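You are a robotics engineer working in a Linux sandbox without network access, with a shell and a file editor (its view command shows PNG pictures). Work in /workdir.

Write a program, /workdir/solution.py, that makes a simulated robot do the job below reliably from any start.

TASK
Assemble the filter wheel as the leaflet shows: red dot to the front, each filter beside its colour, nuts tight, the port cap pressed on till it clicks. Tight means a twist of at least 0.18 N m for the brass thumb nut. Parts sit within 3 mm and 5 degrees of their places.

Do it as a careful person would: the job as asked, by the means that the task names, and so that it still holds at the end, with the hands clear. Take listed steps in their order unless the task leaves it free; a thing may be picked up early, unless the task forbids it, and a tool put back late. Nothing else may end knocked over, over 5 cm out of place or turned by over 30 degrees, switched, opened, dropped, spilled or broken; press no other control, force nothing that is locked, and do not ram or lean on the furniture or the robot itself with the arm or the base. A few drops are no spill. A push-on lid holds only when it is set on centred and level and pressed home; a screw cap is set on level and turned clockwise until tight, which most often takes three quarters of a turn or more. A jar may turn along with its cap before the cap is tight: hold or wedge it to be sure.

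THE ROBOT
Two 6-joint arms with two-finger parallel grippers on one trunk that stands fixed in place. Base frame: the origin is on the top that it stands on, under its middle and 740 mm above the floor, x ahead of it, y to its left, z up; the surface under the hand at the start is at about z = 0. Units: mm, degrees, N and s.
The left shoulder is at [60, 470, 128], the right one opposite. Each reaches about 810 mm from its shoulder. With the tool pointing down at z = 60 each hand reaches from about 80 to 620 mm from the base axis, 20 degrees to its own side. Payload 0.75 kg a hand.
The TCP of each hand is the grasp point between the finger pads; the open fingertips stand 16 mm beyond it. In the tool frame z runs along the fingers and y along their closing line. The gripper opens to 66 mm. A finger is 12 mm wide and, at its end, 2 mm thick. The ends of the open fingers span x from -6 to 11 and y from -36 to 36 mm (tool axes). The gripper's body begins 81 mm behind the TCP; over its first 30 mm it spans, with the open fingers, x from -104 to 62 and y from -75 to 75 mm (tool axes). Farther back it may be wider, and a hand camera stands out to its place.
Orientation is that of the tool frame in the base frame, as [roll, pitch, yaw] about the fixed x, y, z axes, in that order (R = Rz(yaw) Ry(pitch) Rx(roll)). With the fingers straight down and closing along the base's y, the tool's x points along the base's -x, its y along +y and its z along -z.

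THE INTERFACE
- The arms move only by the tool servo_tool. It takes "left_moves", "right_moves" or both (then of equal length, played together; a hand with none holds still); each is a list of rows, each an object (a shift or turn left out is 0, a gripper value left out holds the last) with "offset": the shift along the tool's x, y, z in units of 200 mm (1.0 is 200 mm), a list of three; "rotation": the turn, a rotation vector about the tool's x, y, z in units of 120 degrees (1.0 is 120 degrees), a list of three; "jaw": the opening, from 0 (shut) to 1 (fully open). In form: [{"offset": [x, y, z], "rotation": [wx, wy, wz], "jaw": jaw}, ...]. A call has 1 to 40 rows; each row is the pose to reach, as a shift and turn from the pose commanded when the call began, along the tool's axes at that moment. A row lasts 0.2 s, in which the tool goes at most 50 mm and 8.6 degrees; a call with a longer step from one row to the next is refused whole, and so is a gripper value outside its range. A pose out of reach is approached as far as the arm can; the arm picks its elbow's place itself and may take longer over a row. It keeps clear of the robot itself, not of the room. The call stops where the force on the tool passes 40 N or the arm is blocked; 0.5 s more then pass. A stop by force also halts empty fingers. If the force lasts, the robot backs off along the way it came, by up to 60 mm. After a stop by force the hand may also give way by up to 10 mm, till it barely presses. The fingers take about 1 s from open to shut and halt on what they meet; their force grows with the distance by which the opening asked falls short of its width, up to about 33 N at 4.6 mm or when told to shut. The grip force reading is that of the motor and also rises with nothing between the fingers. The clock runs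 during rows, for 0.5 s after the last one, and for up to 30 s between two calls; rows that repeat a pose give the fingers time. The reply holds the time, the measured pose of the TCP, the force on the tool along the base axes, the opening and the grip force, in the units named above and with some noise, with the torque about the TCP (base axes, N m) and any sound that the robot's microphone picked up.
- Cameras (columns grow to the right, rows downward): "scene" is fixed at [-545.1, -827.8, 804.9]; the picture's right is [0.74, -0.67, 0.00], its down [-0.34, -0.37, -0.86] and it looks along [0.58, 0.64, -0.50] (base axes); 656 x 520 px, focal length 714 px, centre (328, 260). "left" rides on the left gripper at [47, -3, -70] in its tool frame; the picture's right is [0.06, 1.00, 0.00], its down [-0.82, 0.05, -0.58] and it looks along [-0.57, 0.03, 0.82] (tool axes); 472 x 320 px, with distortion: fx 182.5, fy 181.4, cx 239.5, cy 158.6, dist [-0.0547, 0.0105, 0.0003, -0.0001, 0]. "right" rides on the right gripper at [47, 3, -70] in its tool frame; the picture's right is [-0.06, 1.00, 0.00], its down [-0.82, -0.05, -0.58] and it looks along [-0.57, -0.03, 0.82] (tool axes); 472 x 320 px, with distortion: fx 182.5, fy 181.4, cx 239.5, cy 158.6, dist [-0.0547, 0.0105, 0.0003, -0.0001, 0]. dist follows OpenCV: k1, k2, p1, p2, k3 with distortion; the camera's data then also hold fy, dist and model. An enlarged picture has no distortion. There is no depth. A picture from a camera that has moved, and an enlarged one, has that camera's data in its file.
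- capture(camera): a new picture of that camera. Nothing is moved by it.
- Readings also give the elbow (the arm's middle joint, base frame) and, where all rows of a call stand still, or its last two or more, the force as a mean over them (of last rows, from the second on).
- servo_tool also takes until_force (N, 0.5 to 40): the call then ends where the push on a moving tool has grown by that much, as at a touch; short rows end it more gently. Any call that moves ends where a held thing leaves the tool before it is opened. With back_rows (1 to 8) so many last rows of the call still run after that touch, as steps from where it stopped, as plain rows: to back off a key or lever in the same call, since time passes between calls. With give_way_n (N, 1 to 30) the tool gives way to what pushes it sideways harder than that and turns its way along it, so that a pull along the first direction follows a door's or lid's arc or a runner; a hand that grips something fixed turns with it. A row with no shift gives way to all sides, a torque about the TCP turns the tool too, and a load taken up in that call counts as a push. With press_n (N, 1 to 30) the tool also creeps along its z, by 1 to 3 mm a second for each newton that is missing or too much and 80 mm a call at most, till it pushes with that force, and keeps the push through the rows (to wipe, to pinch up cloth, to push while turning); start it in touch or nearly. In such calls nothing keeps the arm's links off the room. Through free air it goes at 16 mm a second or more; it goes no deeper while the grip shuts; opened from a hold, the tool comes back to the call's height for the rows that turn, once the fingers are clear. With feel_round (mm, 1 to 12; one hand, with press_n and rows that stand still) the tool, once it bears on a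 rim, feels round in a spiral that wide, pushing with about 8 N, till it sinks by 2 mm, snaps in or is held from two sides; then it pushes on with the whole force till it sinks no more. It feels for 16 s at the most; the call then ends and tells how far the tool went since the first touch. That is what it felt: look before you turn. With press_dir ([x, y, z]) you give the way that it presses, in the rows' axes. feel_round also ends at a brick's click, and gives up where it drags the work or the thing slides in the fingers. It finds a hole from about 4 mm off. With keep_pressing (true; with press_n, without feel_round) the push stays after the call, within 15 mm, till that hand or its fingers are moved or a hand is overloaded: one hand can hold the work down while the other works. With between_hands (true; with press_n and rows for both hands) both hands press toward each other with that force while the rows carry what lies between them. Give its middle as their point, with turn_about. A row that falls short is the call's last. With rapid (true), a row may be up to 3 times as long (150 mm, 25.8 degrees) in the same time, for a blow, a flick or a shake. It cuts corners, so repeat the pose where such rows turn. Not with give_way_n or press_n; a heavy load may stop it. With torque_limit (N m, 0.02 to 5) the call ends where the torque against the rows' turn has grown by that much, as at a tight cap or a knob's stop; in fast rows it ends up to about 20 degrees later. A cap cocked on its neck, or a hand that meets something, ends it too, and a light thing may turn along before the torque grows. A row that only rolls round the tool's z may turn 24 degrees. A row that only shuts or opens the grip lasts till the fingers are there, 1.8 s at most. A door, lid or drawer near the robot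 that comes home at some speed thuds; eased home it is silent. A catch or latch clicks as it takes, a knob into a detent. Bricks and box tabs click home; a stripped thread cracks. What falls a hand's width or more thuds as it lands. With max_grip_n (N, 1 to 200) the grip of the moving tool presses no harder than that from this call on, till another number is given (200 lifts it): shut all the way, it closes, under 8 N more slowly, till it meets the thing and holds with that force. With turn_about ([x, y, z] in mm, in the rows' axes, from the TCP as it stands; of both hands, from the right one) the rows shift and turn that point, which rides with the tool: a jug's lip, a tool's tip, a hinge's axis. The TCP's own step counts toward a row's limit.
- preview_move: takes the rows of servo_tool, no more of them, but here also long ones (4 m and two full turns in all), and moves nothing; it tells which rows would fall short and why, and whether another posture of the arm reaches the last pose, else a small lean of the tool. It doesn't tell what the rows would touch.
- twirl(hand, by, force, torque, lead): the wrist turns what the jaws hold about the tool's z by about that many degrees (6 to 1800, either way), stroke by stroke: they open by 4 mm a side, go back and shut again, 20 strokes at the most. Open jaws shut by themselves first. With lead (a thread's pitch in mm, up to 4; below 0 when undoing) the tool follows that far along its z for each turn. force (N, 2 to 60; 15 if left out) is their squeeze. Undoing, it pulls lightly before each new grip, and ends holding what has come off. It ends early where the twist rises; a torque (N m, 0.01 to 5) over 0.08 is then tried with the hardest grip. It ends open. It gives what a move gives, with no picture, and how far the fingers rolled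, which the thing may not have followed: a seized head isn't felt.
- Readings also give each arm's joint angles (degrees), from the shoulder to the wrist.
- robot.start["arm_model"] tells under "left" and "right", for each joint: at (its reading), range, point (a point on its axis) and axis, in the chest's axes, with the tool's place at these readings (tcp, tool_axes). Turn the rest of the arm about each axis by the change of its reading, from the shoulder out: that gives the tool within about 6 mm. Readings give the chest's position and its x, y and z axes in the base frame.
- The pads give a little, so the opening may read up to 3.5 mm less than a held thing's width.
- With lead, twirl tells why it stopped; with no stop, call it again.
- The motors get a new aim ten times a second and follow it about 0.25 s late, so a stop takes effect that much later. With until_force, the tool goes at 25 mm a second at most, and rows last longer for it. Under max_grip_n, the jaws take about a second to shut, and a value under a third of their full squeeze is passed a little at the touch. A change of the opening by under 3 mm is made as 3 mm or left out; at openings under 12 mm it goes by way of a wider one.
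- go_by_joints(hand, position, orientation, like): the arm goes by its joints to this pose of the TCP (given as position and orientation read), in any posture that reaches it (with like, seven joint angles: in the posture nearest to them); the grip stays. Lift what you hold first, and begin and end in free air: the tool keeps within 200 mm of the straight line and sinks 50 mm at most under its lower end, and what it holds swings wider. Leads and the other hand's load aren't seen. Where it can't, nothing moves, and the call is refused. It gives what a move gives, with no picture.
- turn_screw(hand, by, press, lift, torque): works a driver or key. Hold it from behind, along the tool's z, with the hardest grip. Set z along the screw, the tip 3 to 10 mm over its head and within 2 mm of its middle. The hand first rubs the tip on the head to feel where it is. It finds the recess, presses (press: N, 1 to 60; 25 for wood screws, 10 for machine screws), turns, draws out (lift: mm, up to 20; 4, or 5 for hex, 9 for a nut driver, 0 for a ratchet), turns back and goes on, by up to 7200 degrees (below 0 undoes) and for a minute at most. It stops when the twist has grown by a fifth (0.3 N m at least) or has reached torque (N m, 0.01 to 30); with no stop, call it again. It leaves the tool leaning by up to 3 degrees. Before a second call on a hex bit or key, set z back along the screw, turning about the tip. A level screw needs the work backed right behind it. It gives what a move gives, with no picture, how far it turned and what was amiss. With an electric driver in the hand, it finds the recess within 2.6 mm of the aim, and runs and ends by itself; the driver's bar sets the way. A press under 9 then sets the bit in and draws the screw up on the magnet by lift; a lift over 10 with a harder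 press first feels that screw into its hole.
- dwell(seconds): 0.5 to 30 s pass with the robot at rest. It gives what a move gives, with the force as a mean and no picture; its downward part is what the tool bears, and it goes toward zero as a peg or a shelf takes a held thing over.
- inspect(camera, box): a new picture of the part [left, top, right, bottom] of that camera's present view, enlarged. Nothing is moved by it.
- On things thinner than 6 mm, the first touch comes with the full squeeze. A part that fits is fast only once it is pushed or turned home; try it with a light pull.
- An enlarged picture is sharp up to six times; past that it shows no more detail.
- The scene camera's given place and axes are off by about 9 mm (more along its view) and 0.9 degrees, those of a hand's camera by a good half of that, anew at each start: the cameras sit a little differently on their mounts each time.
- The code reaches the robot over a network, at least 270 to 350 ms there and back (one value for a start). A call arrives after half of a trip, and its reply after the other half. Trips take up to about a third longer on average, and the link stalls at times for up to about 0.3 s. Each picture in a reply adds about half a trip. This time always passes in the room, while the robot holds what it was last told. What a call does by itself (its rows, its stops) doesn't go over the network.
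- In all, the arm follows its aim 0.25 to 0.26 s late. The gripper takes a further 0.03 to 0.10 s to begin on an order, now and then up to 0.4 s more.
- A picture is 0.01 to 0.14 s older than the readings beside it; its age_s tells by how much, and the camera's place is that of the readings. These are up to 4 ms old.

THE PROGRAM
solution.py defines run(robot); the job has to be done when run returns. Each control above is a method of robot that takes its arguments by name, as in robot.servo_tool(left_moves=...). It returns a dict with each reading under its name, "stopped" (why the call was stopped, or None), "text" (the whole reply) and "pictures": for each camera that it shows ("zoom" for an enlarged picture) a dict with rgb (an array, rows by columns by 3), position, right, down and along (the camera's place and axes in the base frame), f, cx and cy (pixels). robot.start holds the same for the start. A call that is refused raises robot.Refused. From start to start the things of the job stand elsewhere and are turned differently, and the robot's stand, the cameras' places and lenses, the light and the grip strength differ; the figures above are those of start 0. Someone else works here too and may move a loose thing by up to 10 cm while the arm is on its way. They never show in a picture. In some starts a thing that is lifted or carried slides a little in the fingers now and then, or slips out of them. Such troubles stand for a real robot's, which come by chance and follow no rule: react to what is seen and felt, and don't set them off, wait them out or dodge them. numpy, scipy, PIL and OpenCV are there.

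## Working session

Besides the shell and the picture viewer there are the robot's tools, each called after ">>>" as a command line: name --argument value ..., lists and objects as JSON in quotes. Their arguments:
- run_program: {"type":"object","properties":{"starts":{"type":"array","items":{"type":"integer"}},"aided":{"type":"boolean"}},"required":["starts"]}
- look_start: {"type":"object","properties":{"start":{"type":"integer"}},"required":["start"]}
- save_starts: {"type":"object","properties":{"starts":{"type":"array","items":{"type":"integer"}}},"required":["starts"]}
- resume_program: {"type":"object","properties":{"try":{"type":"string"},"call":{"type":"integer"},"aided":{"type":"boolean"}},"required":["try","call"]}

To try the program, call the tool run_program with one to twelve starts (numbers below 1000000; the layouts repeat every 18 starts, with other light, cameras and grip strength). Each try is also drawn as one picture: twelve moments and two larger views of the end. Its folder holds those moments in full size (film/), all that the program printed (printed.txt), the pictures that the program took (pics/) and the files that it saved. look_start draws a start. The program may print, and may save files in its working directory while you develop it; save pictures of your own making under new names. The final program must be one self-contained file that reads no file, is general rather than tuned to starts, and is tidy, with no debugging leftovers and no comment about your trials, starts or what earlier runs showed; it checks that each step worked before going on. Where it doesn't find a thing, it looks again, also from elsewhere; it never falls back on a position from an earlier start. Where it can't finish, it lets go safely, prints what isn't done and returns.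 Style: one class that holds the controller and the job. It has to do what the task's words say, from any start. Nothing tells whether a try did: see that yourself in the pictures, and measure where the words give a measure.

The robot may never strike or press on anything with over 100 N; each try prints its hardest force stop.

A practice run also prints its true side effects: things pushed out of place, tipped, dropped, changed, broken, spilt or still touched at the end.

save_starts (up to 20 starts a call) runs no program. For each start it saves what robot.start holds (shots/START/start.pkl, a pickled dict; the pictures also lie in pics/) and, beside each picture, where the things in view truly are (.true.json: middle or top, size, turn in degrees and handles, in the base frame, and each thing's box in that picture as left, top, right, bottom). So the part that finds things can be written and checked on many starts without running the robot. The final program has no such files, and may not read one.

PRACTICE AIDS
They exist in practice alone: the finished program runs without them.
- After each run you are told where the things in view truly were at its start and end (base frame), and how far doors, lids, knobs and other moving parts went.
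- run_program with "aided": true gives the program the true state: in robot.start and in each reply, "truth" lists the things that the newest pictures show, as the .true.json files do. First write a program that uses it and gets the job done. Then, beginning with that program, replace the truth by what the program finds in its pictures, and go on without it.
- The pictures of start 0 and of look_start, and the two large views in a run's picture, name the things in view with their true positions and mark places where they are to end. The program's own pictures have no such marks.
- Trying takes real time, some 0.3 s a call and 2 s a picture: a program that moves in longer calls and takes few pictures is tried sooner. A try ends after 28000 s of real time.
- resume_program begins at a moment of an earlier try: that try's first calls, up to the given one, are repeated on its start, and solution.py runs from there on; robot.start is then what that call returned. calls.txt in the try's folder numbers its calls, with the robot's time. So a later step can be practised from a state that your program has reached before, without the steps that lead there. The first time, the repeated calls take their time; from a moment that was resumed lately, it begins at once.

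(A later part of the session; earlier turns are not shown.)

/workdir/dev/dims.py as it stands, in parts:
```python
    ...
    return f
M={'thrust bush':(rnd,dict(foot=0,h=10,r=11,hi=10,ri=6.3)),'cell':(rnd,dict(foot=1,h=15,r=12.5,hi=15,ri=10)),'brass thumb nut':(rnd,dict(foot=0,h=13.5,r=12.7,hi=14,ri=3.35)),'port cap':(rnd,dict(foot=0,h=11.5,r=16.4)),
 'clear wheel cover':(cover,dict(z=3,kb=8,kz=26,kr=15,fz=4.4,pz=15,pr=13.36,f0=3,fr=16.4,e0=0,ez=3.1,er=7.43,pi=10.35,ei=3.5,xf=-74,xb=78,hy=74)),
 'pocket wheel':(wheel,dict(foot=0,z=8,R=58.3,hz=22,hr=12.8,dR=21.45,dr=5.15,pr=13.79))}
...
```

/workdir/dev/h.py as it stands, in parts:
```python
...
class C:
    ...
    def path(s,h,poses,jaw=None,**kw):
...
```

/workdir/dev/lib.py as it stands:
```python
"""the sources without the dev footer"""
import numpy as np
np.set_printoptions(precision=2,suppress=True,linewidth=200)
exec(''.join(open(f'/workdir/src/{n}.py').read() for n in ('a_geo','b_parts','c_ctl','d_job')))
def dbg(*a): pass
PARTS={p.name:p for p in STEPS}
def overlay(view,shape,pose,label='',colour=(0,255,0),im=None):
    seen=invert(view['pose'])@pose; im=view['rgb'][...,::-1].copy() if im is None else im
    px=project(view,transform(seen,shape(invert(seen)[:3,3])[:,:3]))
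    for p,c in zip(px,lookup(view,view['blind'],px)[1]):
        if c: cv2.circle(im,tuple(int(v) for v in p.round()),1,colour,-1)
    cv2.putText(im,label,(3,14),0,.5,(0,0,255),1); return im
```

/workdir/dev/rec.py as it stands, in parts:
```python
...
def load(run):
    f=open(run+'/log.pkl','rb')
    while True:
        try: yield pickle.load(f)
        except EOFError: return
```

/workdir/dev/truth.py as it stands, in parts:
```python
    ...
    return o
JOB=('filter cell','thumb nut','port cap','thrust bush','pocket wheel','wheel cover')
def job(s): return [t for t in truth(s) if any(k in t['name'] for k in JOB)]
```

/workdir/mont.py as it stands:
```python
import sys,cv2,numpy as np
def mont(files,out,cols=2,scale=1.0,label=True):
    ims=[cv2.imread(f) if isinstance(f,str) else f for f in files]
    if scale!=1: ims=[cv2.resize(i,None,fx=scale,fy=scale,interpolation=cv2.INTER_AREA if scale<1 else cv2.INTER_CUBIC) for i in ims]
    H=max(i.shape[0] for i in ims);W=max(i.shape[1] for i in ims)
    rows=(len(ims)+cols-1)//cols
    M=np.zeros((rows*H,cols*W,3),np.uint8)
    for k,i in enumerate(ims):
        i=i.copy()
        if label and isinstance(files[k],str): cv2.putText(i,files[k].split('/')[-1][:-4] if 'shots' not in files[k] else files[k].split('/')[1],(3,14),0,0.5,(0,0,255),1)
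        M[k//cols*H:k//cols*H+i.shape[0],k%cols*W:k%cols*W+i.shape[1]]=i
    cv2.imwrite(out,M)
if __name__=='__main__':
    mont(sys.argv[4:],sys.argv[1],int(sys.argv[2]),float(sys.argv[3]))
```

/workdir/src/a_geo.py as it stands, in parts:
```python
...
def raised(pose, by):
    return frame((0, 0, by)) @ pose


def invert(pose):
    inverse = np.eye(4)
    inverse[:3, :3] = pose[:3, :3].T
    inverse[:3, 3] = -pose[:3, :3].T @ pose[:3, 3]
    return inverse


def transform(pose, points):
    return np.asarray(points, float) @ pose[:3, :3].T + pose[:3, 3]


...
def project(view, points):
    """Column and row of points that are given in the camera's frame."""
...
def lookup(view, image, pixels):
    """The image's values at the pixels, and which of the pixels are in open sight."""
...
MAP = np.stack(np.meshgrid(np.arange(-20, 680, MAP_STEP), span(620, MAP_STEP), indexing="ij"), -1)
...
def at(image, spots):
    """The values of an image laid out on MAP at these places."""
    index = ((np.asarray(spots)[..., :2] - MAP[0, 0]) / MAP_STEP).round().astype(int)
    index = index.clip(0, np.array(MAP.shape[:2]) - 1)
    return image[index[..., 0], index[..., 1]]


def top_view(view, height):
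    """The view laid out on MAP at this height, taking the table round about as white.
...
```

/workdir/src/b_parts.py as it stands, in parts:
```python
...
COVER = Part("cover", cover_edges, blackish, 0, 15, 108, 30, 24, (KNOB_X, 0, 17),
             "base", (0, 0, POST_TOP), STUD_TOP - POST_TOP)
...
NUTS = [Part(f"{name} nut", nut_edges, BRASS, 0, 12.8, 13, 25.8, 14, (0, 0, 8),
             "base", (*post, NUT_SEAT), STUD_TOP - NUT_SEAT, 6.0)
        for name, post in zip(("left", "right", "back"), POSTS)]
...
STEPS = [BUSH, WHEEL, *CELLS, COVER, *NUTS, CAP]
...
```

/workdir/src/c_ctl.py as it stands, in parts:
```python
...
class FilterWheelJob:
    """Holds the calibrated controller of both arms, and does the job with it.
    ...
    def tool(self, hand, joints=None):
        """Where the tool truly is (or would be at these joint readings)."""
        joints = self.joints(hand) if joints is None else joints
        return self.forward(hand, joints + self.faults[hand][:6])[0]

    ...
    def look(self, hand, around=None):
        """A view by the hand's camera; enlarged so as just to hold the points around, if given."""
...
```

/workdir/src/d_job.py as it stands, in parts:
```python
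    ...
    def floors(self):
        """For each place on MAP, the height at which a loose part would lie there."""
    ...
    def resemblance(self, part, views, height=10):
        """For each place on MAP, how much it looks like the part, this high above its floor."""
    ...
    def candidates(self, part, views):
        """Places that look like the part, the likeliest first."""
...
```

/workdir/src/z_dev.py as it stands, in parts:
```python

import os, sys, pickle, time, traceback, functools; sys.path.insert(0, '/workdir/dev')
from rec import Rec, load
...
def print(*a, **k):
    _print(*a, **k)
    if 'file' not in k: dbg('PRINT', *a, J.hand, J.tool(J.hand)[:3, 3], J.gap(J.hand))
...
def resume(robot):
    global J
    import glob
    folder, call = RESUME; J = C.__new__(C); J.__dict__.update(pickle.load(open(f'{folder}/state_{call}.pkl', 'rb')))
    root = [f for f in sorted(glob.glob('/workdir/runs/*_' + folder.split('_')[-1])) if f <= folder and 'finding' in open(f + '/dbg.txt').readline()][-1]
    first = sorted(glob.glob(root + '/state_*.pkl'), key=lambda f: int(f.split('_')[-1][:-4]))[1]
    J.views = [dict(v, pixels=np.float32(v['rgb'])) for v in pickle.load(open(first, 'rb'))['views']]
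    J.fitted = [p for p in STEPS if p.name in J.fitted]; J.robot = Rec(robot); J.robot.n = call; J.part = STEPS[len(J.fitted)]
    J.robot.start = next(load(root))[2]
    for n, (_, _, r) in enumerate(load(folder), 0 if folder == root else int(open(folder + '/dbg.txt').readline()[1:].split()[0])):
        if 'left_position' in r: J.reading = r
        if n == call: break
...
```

View /tmp/m.png

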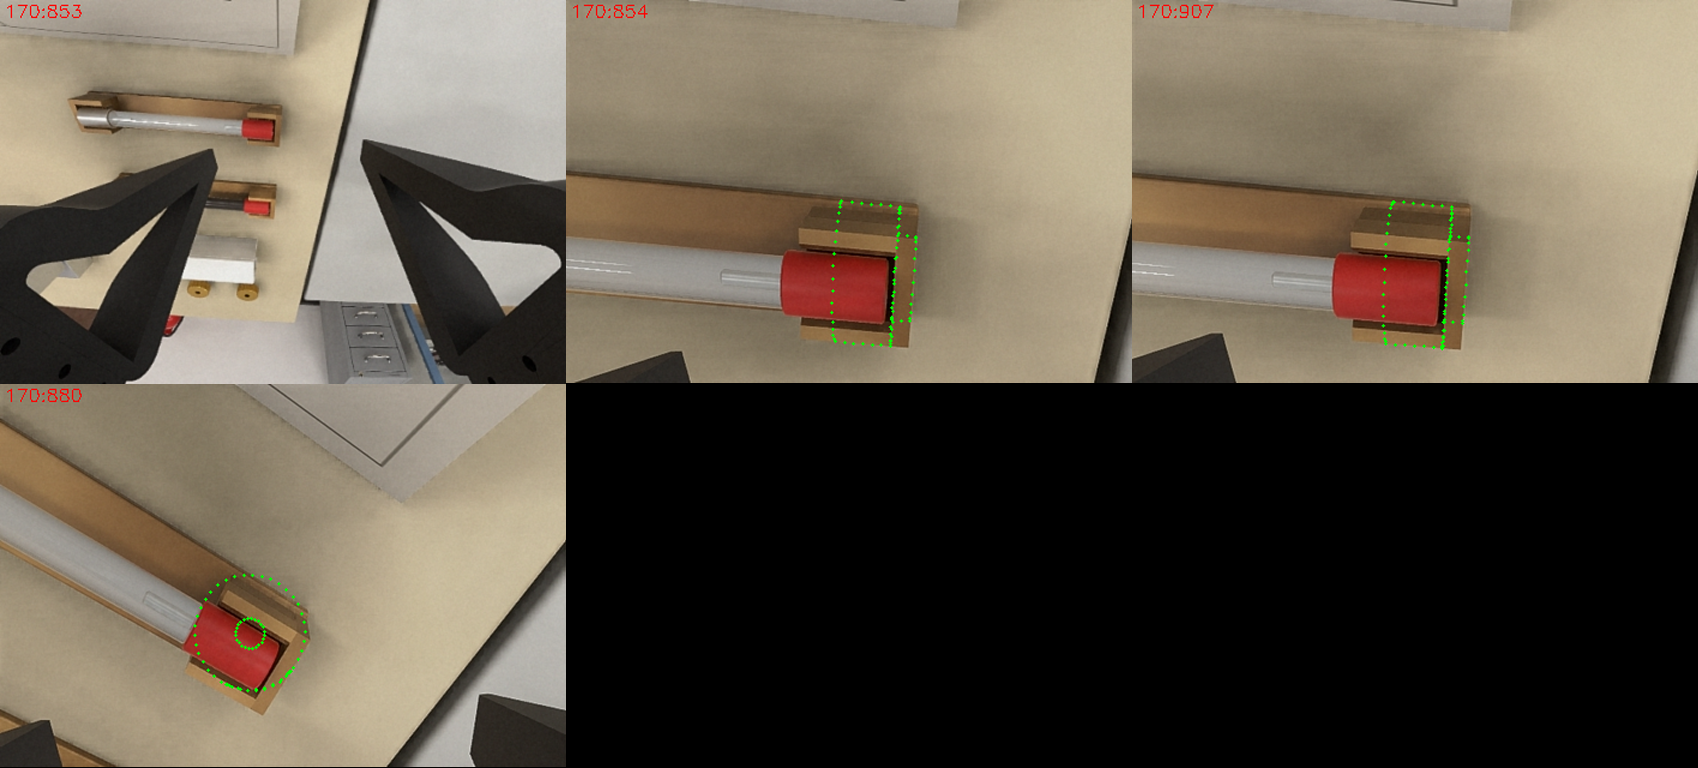

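```bash
cd /workdir; ls shots/8; python3 -c "
import json;d=json.load(open('/workdir/shots/8/pics/000_scene.true.json')) if __import__('os').path.exists('/workdir/shots/8/pics/000_scene.true.json') else None;print(str(d)[:700])"; ls shots/8/pics; ls dev; cat dev/rec.py
```

```text
left.png
pics
right.png
scene.png
start.pkl
{'time_s': 0.0, 'things': [{'name': 'thrust bush', 'centre': [312.0, -246.0, 5.0], 'size': [22.0, 22.0, 10.0], 'yaw': -178.0, 'tilt': 0, 'foot_top_z': [0.0, 10.0], 'box': [365, 202, 373, 211]}, {'name': 'pocket wheel', 'centre': [152.0, -82.0, 11.0], 'size': [117.0, 117.0, 22.0], 'yaw': 95.0, 'tilt': 0, 'foot_top_z': [0.0, 22.0], 'box': [372, 252, 420, 291]}, {'name': 'red filter cell', 'centre': [101.0, 123.0, 8.0], 'size': [25.0, 25.0, 15.0], 'yaw': 108.0, 'tilt': 0, 'foot_top_z': [0.0, 15.0], 'box': [372, 333, 383, 345]}, {'name': 'orange filter cell', 'centre': [301.0, -155.0, 8.0], 'size': [25.0, 25.0, 15.0], 'yaw': 50.0, 'tilt': 0, 'foot_top_z': [0.0, 15.0], 'box': [352, 224, 362, 235]
000_left.json
000_left.png
000_left.true.json
000_right.json
000_right.png
000_right.true.json
000_scene.json
000_scene.png
000_scene.true.json
__pycache__
bund.py
cal.py
cal2.py
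colors.py
cover.py
dims.py
ed.py
fitbase.py
fitfing.py
fitfing2.py
fitparts.py
fits.py
h.py
kin.py
lib.py
play.py
play2.py
rec.py
shapefit.py
show.py
truth.py
vis.py
import pickle,time
class Rec:
    """wraps the robot, appends every call to log.pkl"""
    def __init__(s,robot):
        s._r=robot; s.start=robot.start; s.Refused=robot.Refused; s.f=open('log.pkl','wb'); s.n=0; s.put(('start',{},robot.start))
    def put(s,x): pickle.dump(x,s.f); s.f.flush()
    def __getattr__(s,n):
        f=getattr(s._r,n)
        def g(**k):
            r=f(**k); s.n+=1; s.put((n,k,r)); return r
        return g
def load(run):
    f=open(run+'/log.pkl','rb')
    while True:
        try: yield pickle.load(f)
        except EOFError: return
```

```bash
cd /workdir; cat dev/truth.py; cat > /tmp/t6.py <<'EOF'
import sys,os,glob,pickle,json; sys.path[:0]=['/workdir/dev','/workdir']
exec(open('/workdir/dev/lib.py').read())
from mont import mont
def truth(start):
    out={}
    for s in range(start%18,54,18):
        for f in glob.glob(f'/workdir/shots/{s}/pics/*.true.json'):
            for t in json.load(open(f))['things']: out[(t['name'],*t['centre'][:2])]=1
    return list(out)
KEY={'bush':'thrust bush','wheel':'pocket wheel','cover':'clear wheel cover','port cap':'port cap'}
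def tname(p): return KEY.get(p.name) or ('brass thumb nut' if 'nut' in p.name else p.name.replace(' cell',' filter cell'))
def job(run,idx=1):
    sts=sorted(glob.glob(run+'/state_*.pkl'),key=lambda f:int(f.split('_')[-1][:-4]))
    J=FilterWheelJob.__new__(FilterWheelJob); J.__dict__.update(pickle.load(open(sts[idx],'rb')))
    J.views=[dict(v,pixels=np.float32(v['rgb'])) for v in J.views]; J.fitted=[]; J.doubted=[]
    return J
if __name__=='__main__':
  ims=[]
  for run in sorted(glob.glob('/workdir/runs/'+sys.argv[1])):
    start=int(run.split('start')[-1]); T=truth(start); J=job(run)
    for p in STEPS:
        if p in NUTS[1:]: continue
        c=J.candidates(p,J.views); sc=J.resemblance(p,J.views); tr=[t[1:] for t in T if t[0]==tname(p)]
        ok=[min([np.hypot(*(x-t)) for t in tr]+[999])<(25 if p is not COVER else 60) for x in c]
        print(start,p.name.ljust(12),' '.join(f"{'*' if o else ' '}{at(sc,x):.2f}({x[0]:.0f},{x[1]:.0f})" for x,o in zip(c,ok)), '' if ok and ok[0] else '  <<<<<< '+str(tr))
    H=J.floors()+10; acc=0; w=0
    for v in J.views:
        seen=transform(invert(v['pose']),np.dstack([MAP,H])); col,clear=lookup(v,v['pixels'],project(v,seen)); ww=top_view(v,H)[3]; acc=acc+col*ww[...,None]; w=w+ww
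    im=(acc/(w[...,None]+1e-6)).clip(0,255).astype(np.uint8)[::-1,::-1,::-1].copy(); cv2.putText(im,str(start),(3,14),0,.5,(0,0,255),1); ims.append(im)
  mont(ims,'/tmp/m.png',2,1.4)
EOF
python3 /tmp/t6.py '022*'
```

```text
import json,glob,numpy as np
def truth(s):
    o=[]
    for k in (s%18,s%18+18,s%18+36):
        for f in glob.glob(f'/workdir/shots/{k}/pics/*.true.json'):
            for t in json.load(open(f))['things']:
                if 'centre' in t and not any(t['name']==u['name'] and np.linalg.norm(np.subtract(t['centre'],u['centre']))<8 for u in o): o.append(t)
    return o
JOB=('filter cell','thumb nut','port cap','thrust bush','pocket wheel','wheel cover')
def job(s): return [t for t in truth(s) if any(k in t['name'] for k in JOB)]
112 bush         *0.80(402,-158)  0.28(186,-92)  0.27(224,262)  0.24(226,-48) 
112 wheel        *0.29(226,-90)  0.11(508,188)  0.20(364,530) Traceback (most recent call last):
  File "/tmp/t6.py", line 23, in <module>
    c=J.candidates(p,J.views); sc=J.resemblance(p,J.views); tr=[t[1:] for t in T if t[0]==tname(p)]
  File "<string>", line 1148, in candidates
  File "<string>", line 1137, in resemblance
  File "<string>", line 1129, in known
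  File "<string>", line 1094, in seat_of
KeyError: 'wheel'
```

View /tmp/m.png

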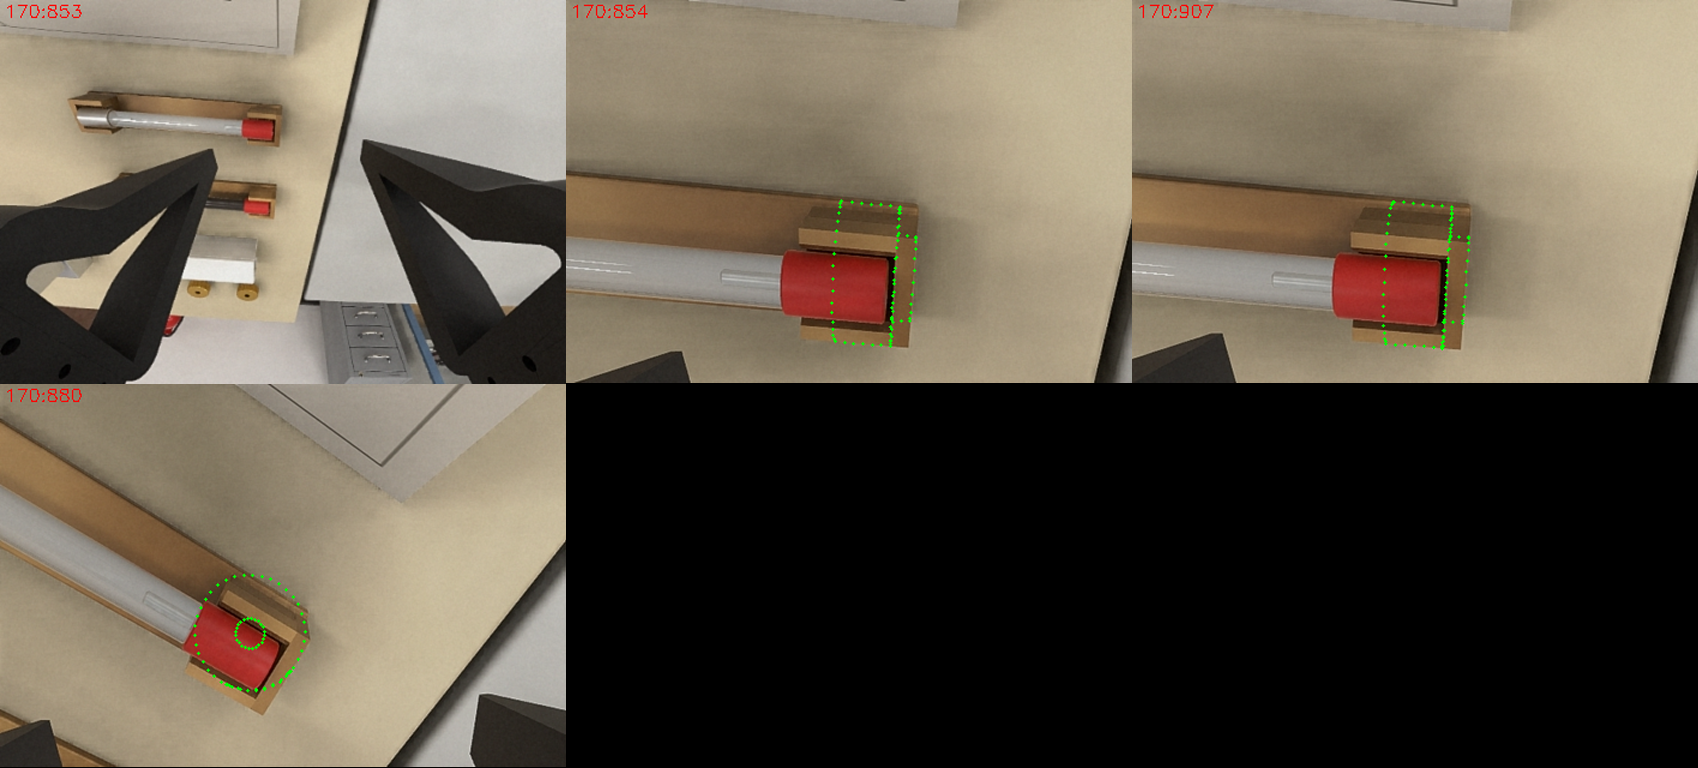

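```bash
cd /workdir; python3 - <<'EOF'
s=open('/tmp/t6.py').read()
s=s.replace("""    J.views=[dict(v,pixels=np.float32(v['rgb'])) for v in J.views]; J.fitted=[]; J.doubted=[]
""","""    J.fitted=[]; J.doubted=[]
    J.carriers['wheel']=raised(J.carriers['base'],10); J.carriers['cover']=raised(J.carriers['base'],35)
    cache=run+'/views.pkl'
    if 'views' not in J.__dict__:
        if not os.path.exists(cache):
            from rec import load
            views=[]; last=None
            for n,(name,k,r) in enumerate(load(run)):
                if 'left_position' in r: J.reading=r
                if name=='capture':
                    class R: capture=staticmethod(lambda camera: r)
                    J.robot=R; v=J.look(k['camera']); del v['pixels']
                    if v['pose'][2,3]>270 and abs(abs(J.tool(k['camera'])[1,3])-430)>25: views.append(v)
                if len(views)==12 or n>70: break
            pickle.dump(views,open(cache,'wb'))
        J.views=pickle.load(open(cache,'rb'))
    J.views=[dict(v,pixels=np.float32(v['rgb'])) for v in J.views]
""").replace("  ims=[]\n","  ims=[]; os.system('rm /tmp/m.png')\n")
open('/tmp/t6.py','w').write(s)
EOF
python3 /tmp/t6.py '022*'
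```

```text
112 bush         *0.80(402,-158)  0.28(186,-92)  0.27(224,262)  0.24(226,-48) 
112 wheel        *0.29(226,-90)  0.11(508,188)  0.20(364,530) 
112 red cell     *0.89(442,-40)  0.73(366,366)  0.71(216,502) 
112 orange cell  *0.88(344,-362) 
112 yellow cell  *0.99(124,-218) 
112 green cell   *0.90(356,-36) 
112 teal cell    *0.94(372,-258) 
112 blue cell    *0.64(204,-244)  0.76(300,504)  0.64(300,424) 
112 purple cell  *0.95(168,32) 
112 grey cell     0.58(274,-106)  0.58(182,-114)  0.56(274,-68)  0.55(152,-540)  0.54(244,-38)  0.54(248,-138)   <<<<<< [(371.0, 166.0), (371.0, 167.0)]
112 cover        *0.94(188,274) *0.89(236,274)  0.58(226,-88)  0.35(250,-138)  0.68(386,506)  0.34(276,-108) 
112 left nut     *0.97(354,298) *0.94(422,172) *0.96(448,354)  0.39(468,-560)  0.38(528,-560) 
112 port cap      0.85(442,-40) *0.95(364,364)  0.73(216,504)   <<<<<< [(370.0, 360.0), (369.0, 360.0)]
156 bush         *0.85(442,-186)  0.57(390,494)  0.54(390,544)  0.53(390,468) 
156 wheel        *0.38(206,-220)  0.14(510,26) 
156 red cell     *0.71(524,-460)  0.54(474,84)  0.45(456,92) *0.36(506,-452)  0.24(458,72)  0.22(200,-196) 
156 orange cell  *0.83(562,-344)  0.27(186,-210) 
156 yellow cell  *0.89(346,-200) 
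156 green cell   *0.68(324,-324)  0.69(226,266)  0.43(230,286)  0.36(230,246) 
156 teal cell    *0.96(248,-326) 
156 blue cell    *0.91(430,-54)  0.62(308,348)  0.55(308,268) 
156 purple cell  *0.75(404,-254) 
156 grey cell    *0.65(138,-64)  0.59(154,-210)  0.58(182,-176)  0.57(136,-544)  0.55(198,-272)  0.54(212,-170) 
156 cover        *0.91(198,70) *0.89(234,98)  0.64(138,-60)  0.60(206,-220)  0.39(152,-210)  0.36(162,-250) 
156 left nut     *0.94(500,170) *0.89(414,132) *0.87(400,78)  0.34(344,-200) 
156 port cap     *0.91(466,86)  0.76(518,-458) 
164 bush         *0.55(460,-270)  0.51(194,210)  0.39(352,220)  0.51(318,554)  0.25(196,-124)  0.24(206,-96) 
164 wheel        *0.31(164,-98)  0.22(222,240)  0.11(506,216)  0.21(360,524) 
164 red cell     *0.71(590,-170)  0.73(374,358) *0.46(570,-168)  0.78(218,498)  0.52(240,518) 
164 orange cell  *0.93(334,-160) 
164 yellow cell  *0.91(268,-316)  0.84(220,526) 
164 green cell   *0.95(390,-312) 
164 teal cell    *0.99(184,-226) 
164 blue cell    *0.91(458,-216)  0.79(298,498)  0.59(298,420) 
164 purple cell  *0.91(114,30) 
164 grey cell     0.68(158,160)  0.62(266,212)  0.62(158,300)  0.61(148,-146)  0.59(122,-122)  0.56(198,200)   <<<<<< [(392.0, -209.0)]
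164 cover        *0.71(186,246)  0.54(168,-96)  0.47(388,-208)  0.42(122,-122)  0.37(150,-150)  0.35(142,-44) 
164 left nut     *0.94(452,188) *0.93(454,60) *0.49(352,218)  0.30(462,-560) 
164 port cap      0.82(584,-170) *0.95(372,358)  0.69(216,500)   <<<<<< [(378.0, 358.0), (379.0, 358.0)]
167 bush         *0.63(544,-148)  0.48(322,530)  0.22(242,-106)  0.22(522,324)  0.22(604,326)  0.21(216,-124) 
167 wheel        *0.38(248,-146) 
167 red cell     *0.94(476,-328)  0.73(428,344)  0.76(224,502) 
167 orange cell  *0.85(198,24)  0.26(252,-166) 
167 yellow cell  *0.92(368,-204)  0.82(226,532) 
167 green cell   *0.92(364,-92) 
167 teal cell    *0.93(422,116) 
167 blue cell    *0.84(462,50)  0.78(306,500)  0.64(306,420) 
167 purple cell  *0.92(434,-254) 
167 grey cell    *0.69(362,-260)  0.56(294,-116)  0.56(300,-154)  0.56(210,-178)  0.55(136,-540)  0.54(260,-94) 
167 cover        *0.97(140,182) *0.89(94,184)  0.60(250,-146)  0.54(362,-256)  0.40(210,-176)  0.38(292,-114) 
167 left nut     *0.97(408,208) *0.95(340,360) *0.72(320,242) 
167 port cap     *0.94(426,342)  0.82(478,-328)  0.72(222,504) 
170 bush         *0.69(316,-242)  0.31(334,260)  0.31(160,-122)  0.22(188,-108)  0.21(178,-52)  0.21(168,-106) 
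170 wheel        *0.36(152,-84) 
170 red cell     *0.95(96,124)  0.72(434,338)  0.76(214,500) 
170 orange cell  *0.91(302,-152)  0.44(532,-560)  0.29(470,-560) 
170 yellow cell  *0.70(556,-180) *0.39(536,-178)  0.51(216,528) 
170 green cell   *0.65(308,-60) 
170 teal cell    *0.91(488,-168) 
170 blue cell    *0.83(210,-200)  0.79(296,502)  0.61(298,422) 
170 purple cell  *0.98(136,-242) 
170 grey cell    *0.69(392,-98)  0.63(138,-134)  0.59(154,-540)  0.56(108,-108)  0.55(178,-128)  0.53(204,-94) 
170 cover        *0.79(154,270) *0.70(190,238)  0.60(390,-98)  0.60(152,-84)  0.40(140,-136)  0.36(106,-110) 
170 left nut     *0.97(340,322) *0.76(418,154)  0.56(470,-560)  0.54(530,-560) *0.50(332,260)  0.36(536,-178) 
170 port cap     *0.94(432,336)  0.81(98,124)  0.67(212,502) 
172 bush         *0.84(102,-186)  0.69(340,520)  0.26(232,-66) 
172 wheel        *0.33(234,-106)  0.10(518,174) 
172 red cell     *0.91(466,-326)  0.61(452,210)  0.76(240,492) 
172 orange cell  *0.76(534,-202) 
172 yellow cell  *0.88(460,-208)  0.83(246,520) 
172 green cell   *0.91(398,-170) 
172 teal cell    *0.98(142,-262) 
172 blue cell    *0.94(282,-228)  0.78(322,488)  0.70(318,410) 
172 purple cell  *0.92(340,-240) 
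172 grey cell    *0.63(434,40)  0.59(286,-118)  0.57(262,-150)  0.56(278,-78)  0.54(250,264)  0.54(222,-158) 
172 cover        *0.92(248,324) *0.85(256,278)  0.59(234,-106)  0.45(278,-76)  0.36(264,-152)  0.69(410,486) 
172 left nut     *0.94(472,100) *0.93(378,254) *0.96(470,346) 
172 port cap     *0.93(448,210)  0.79(466,-326)  0.75(240,492) 
```

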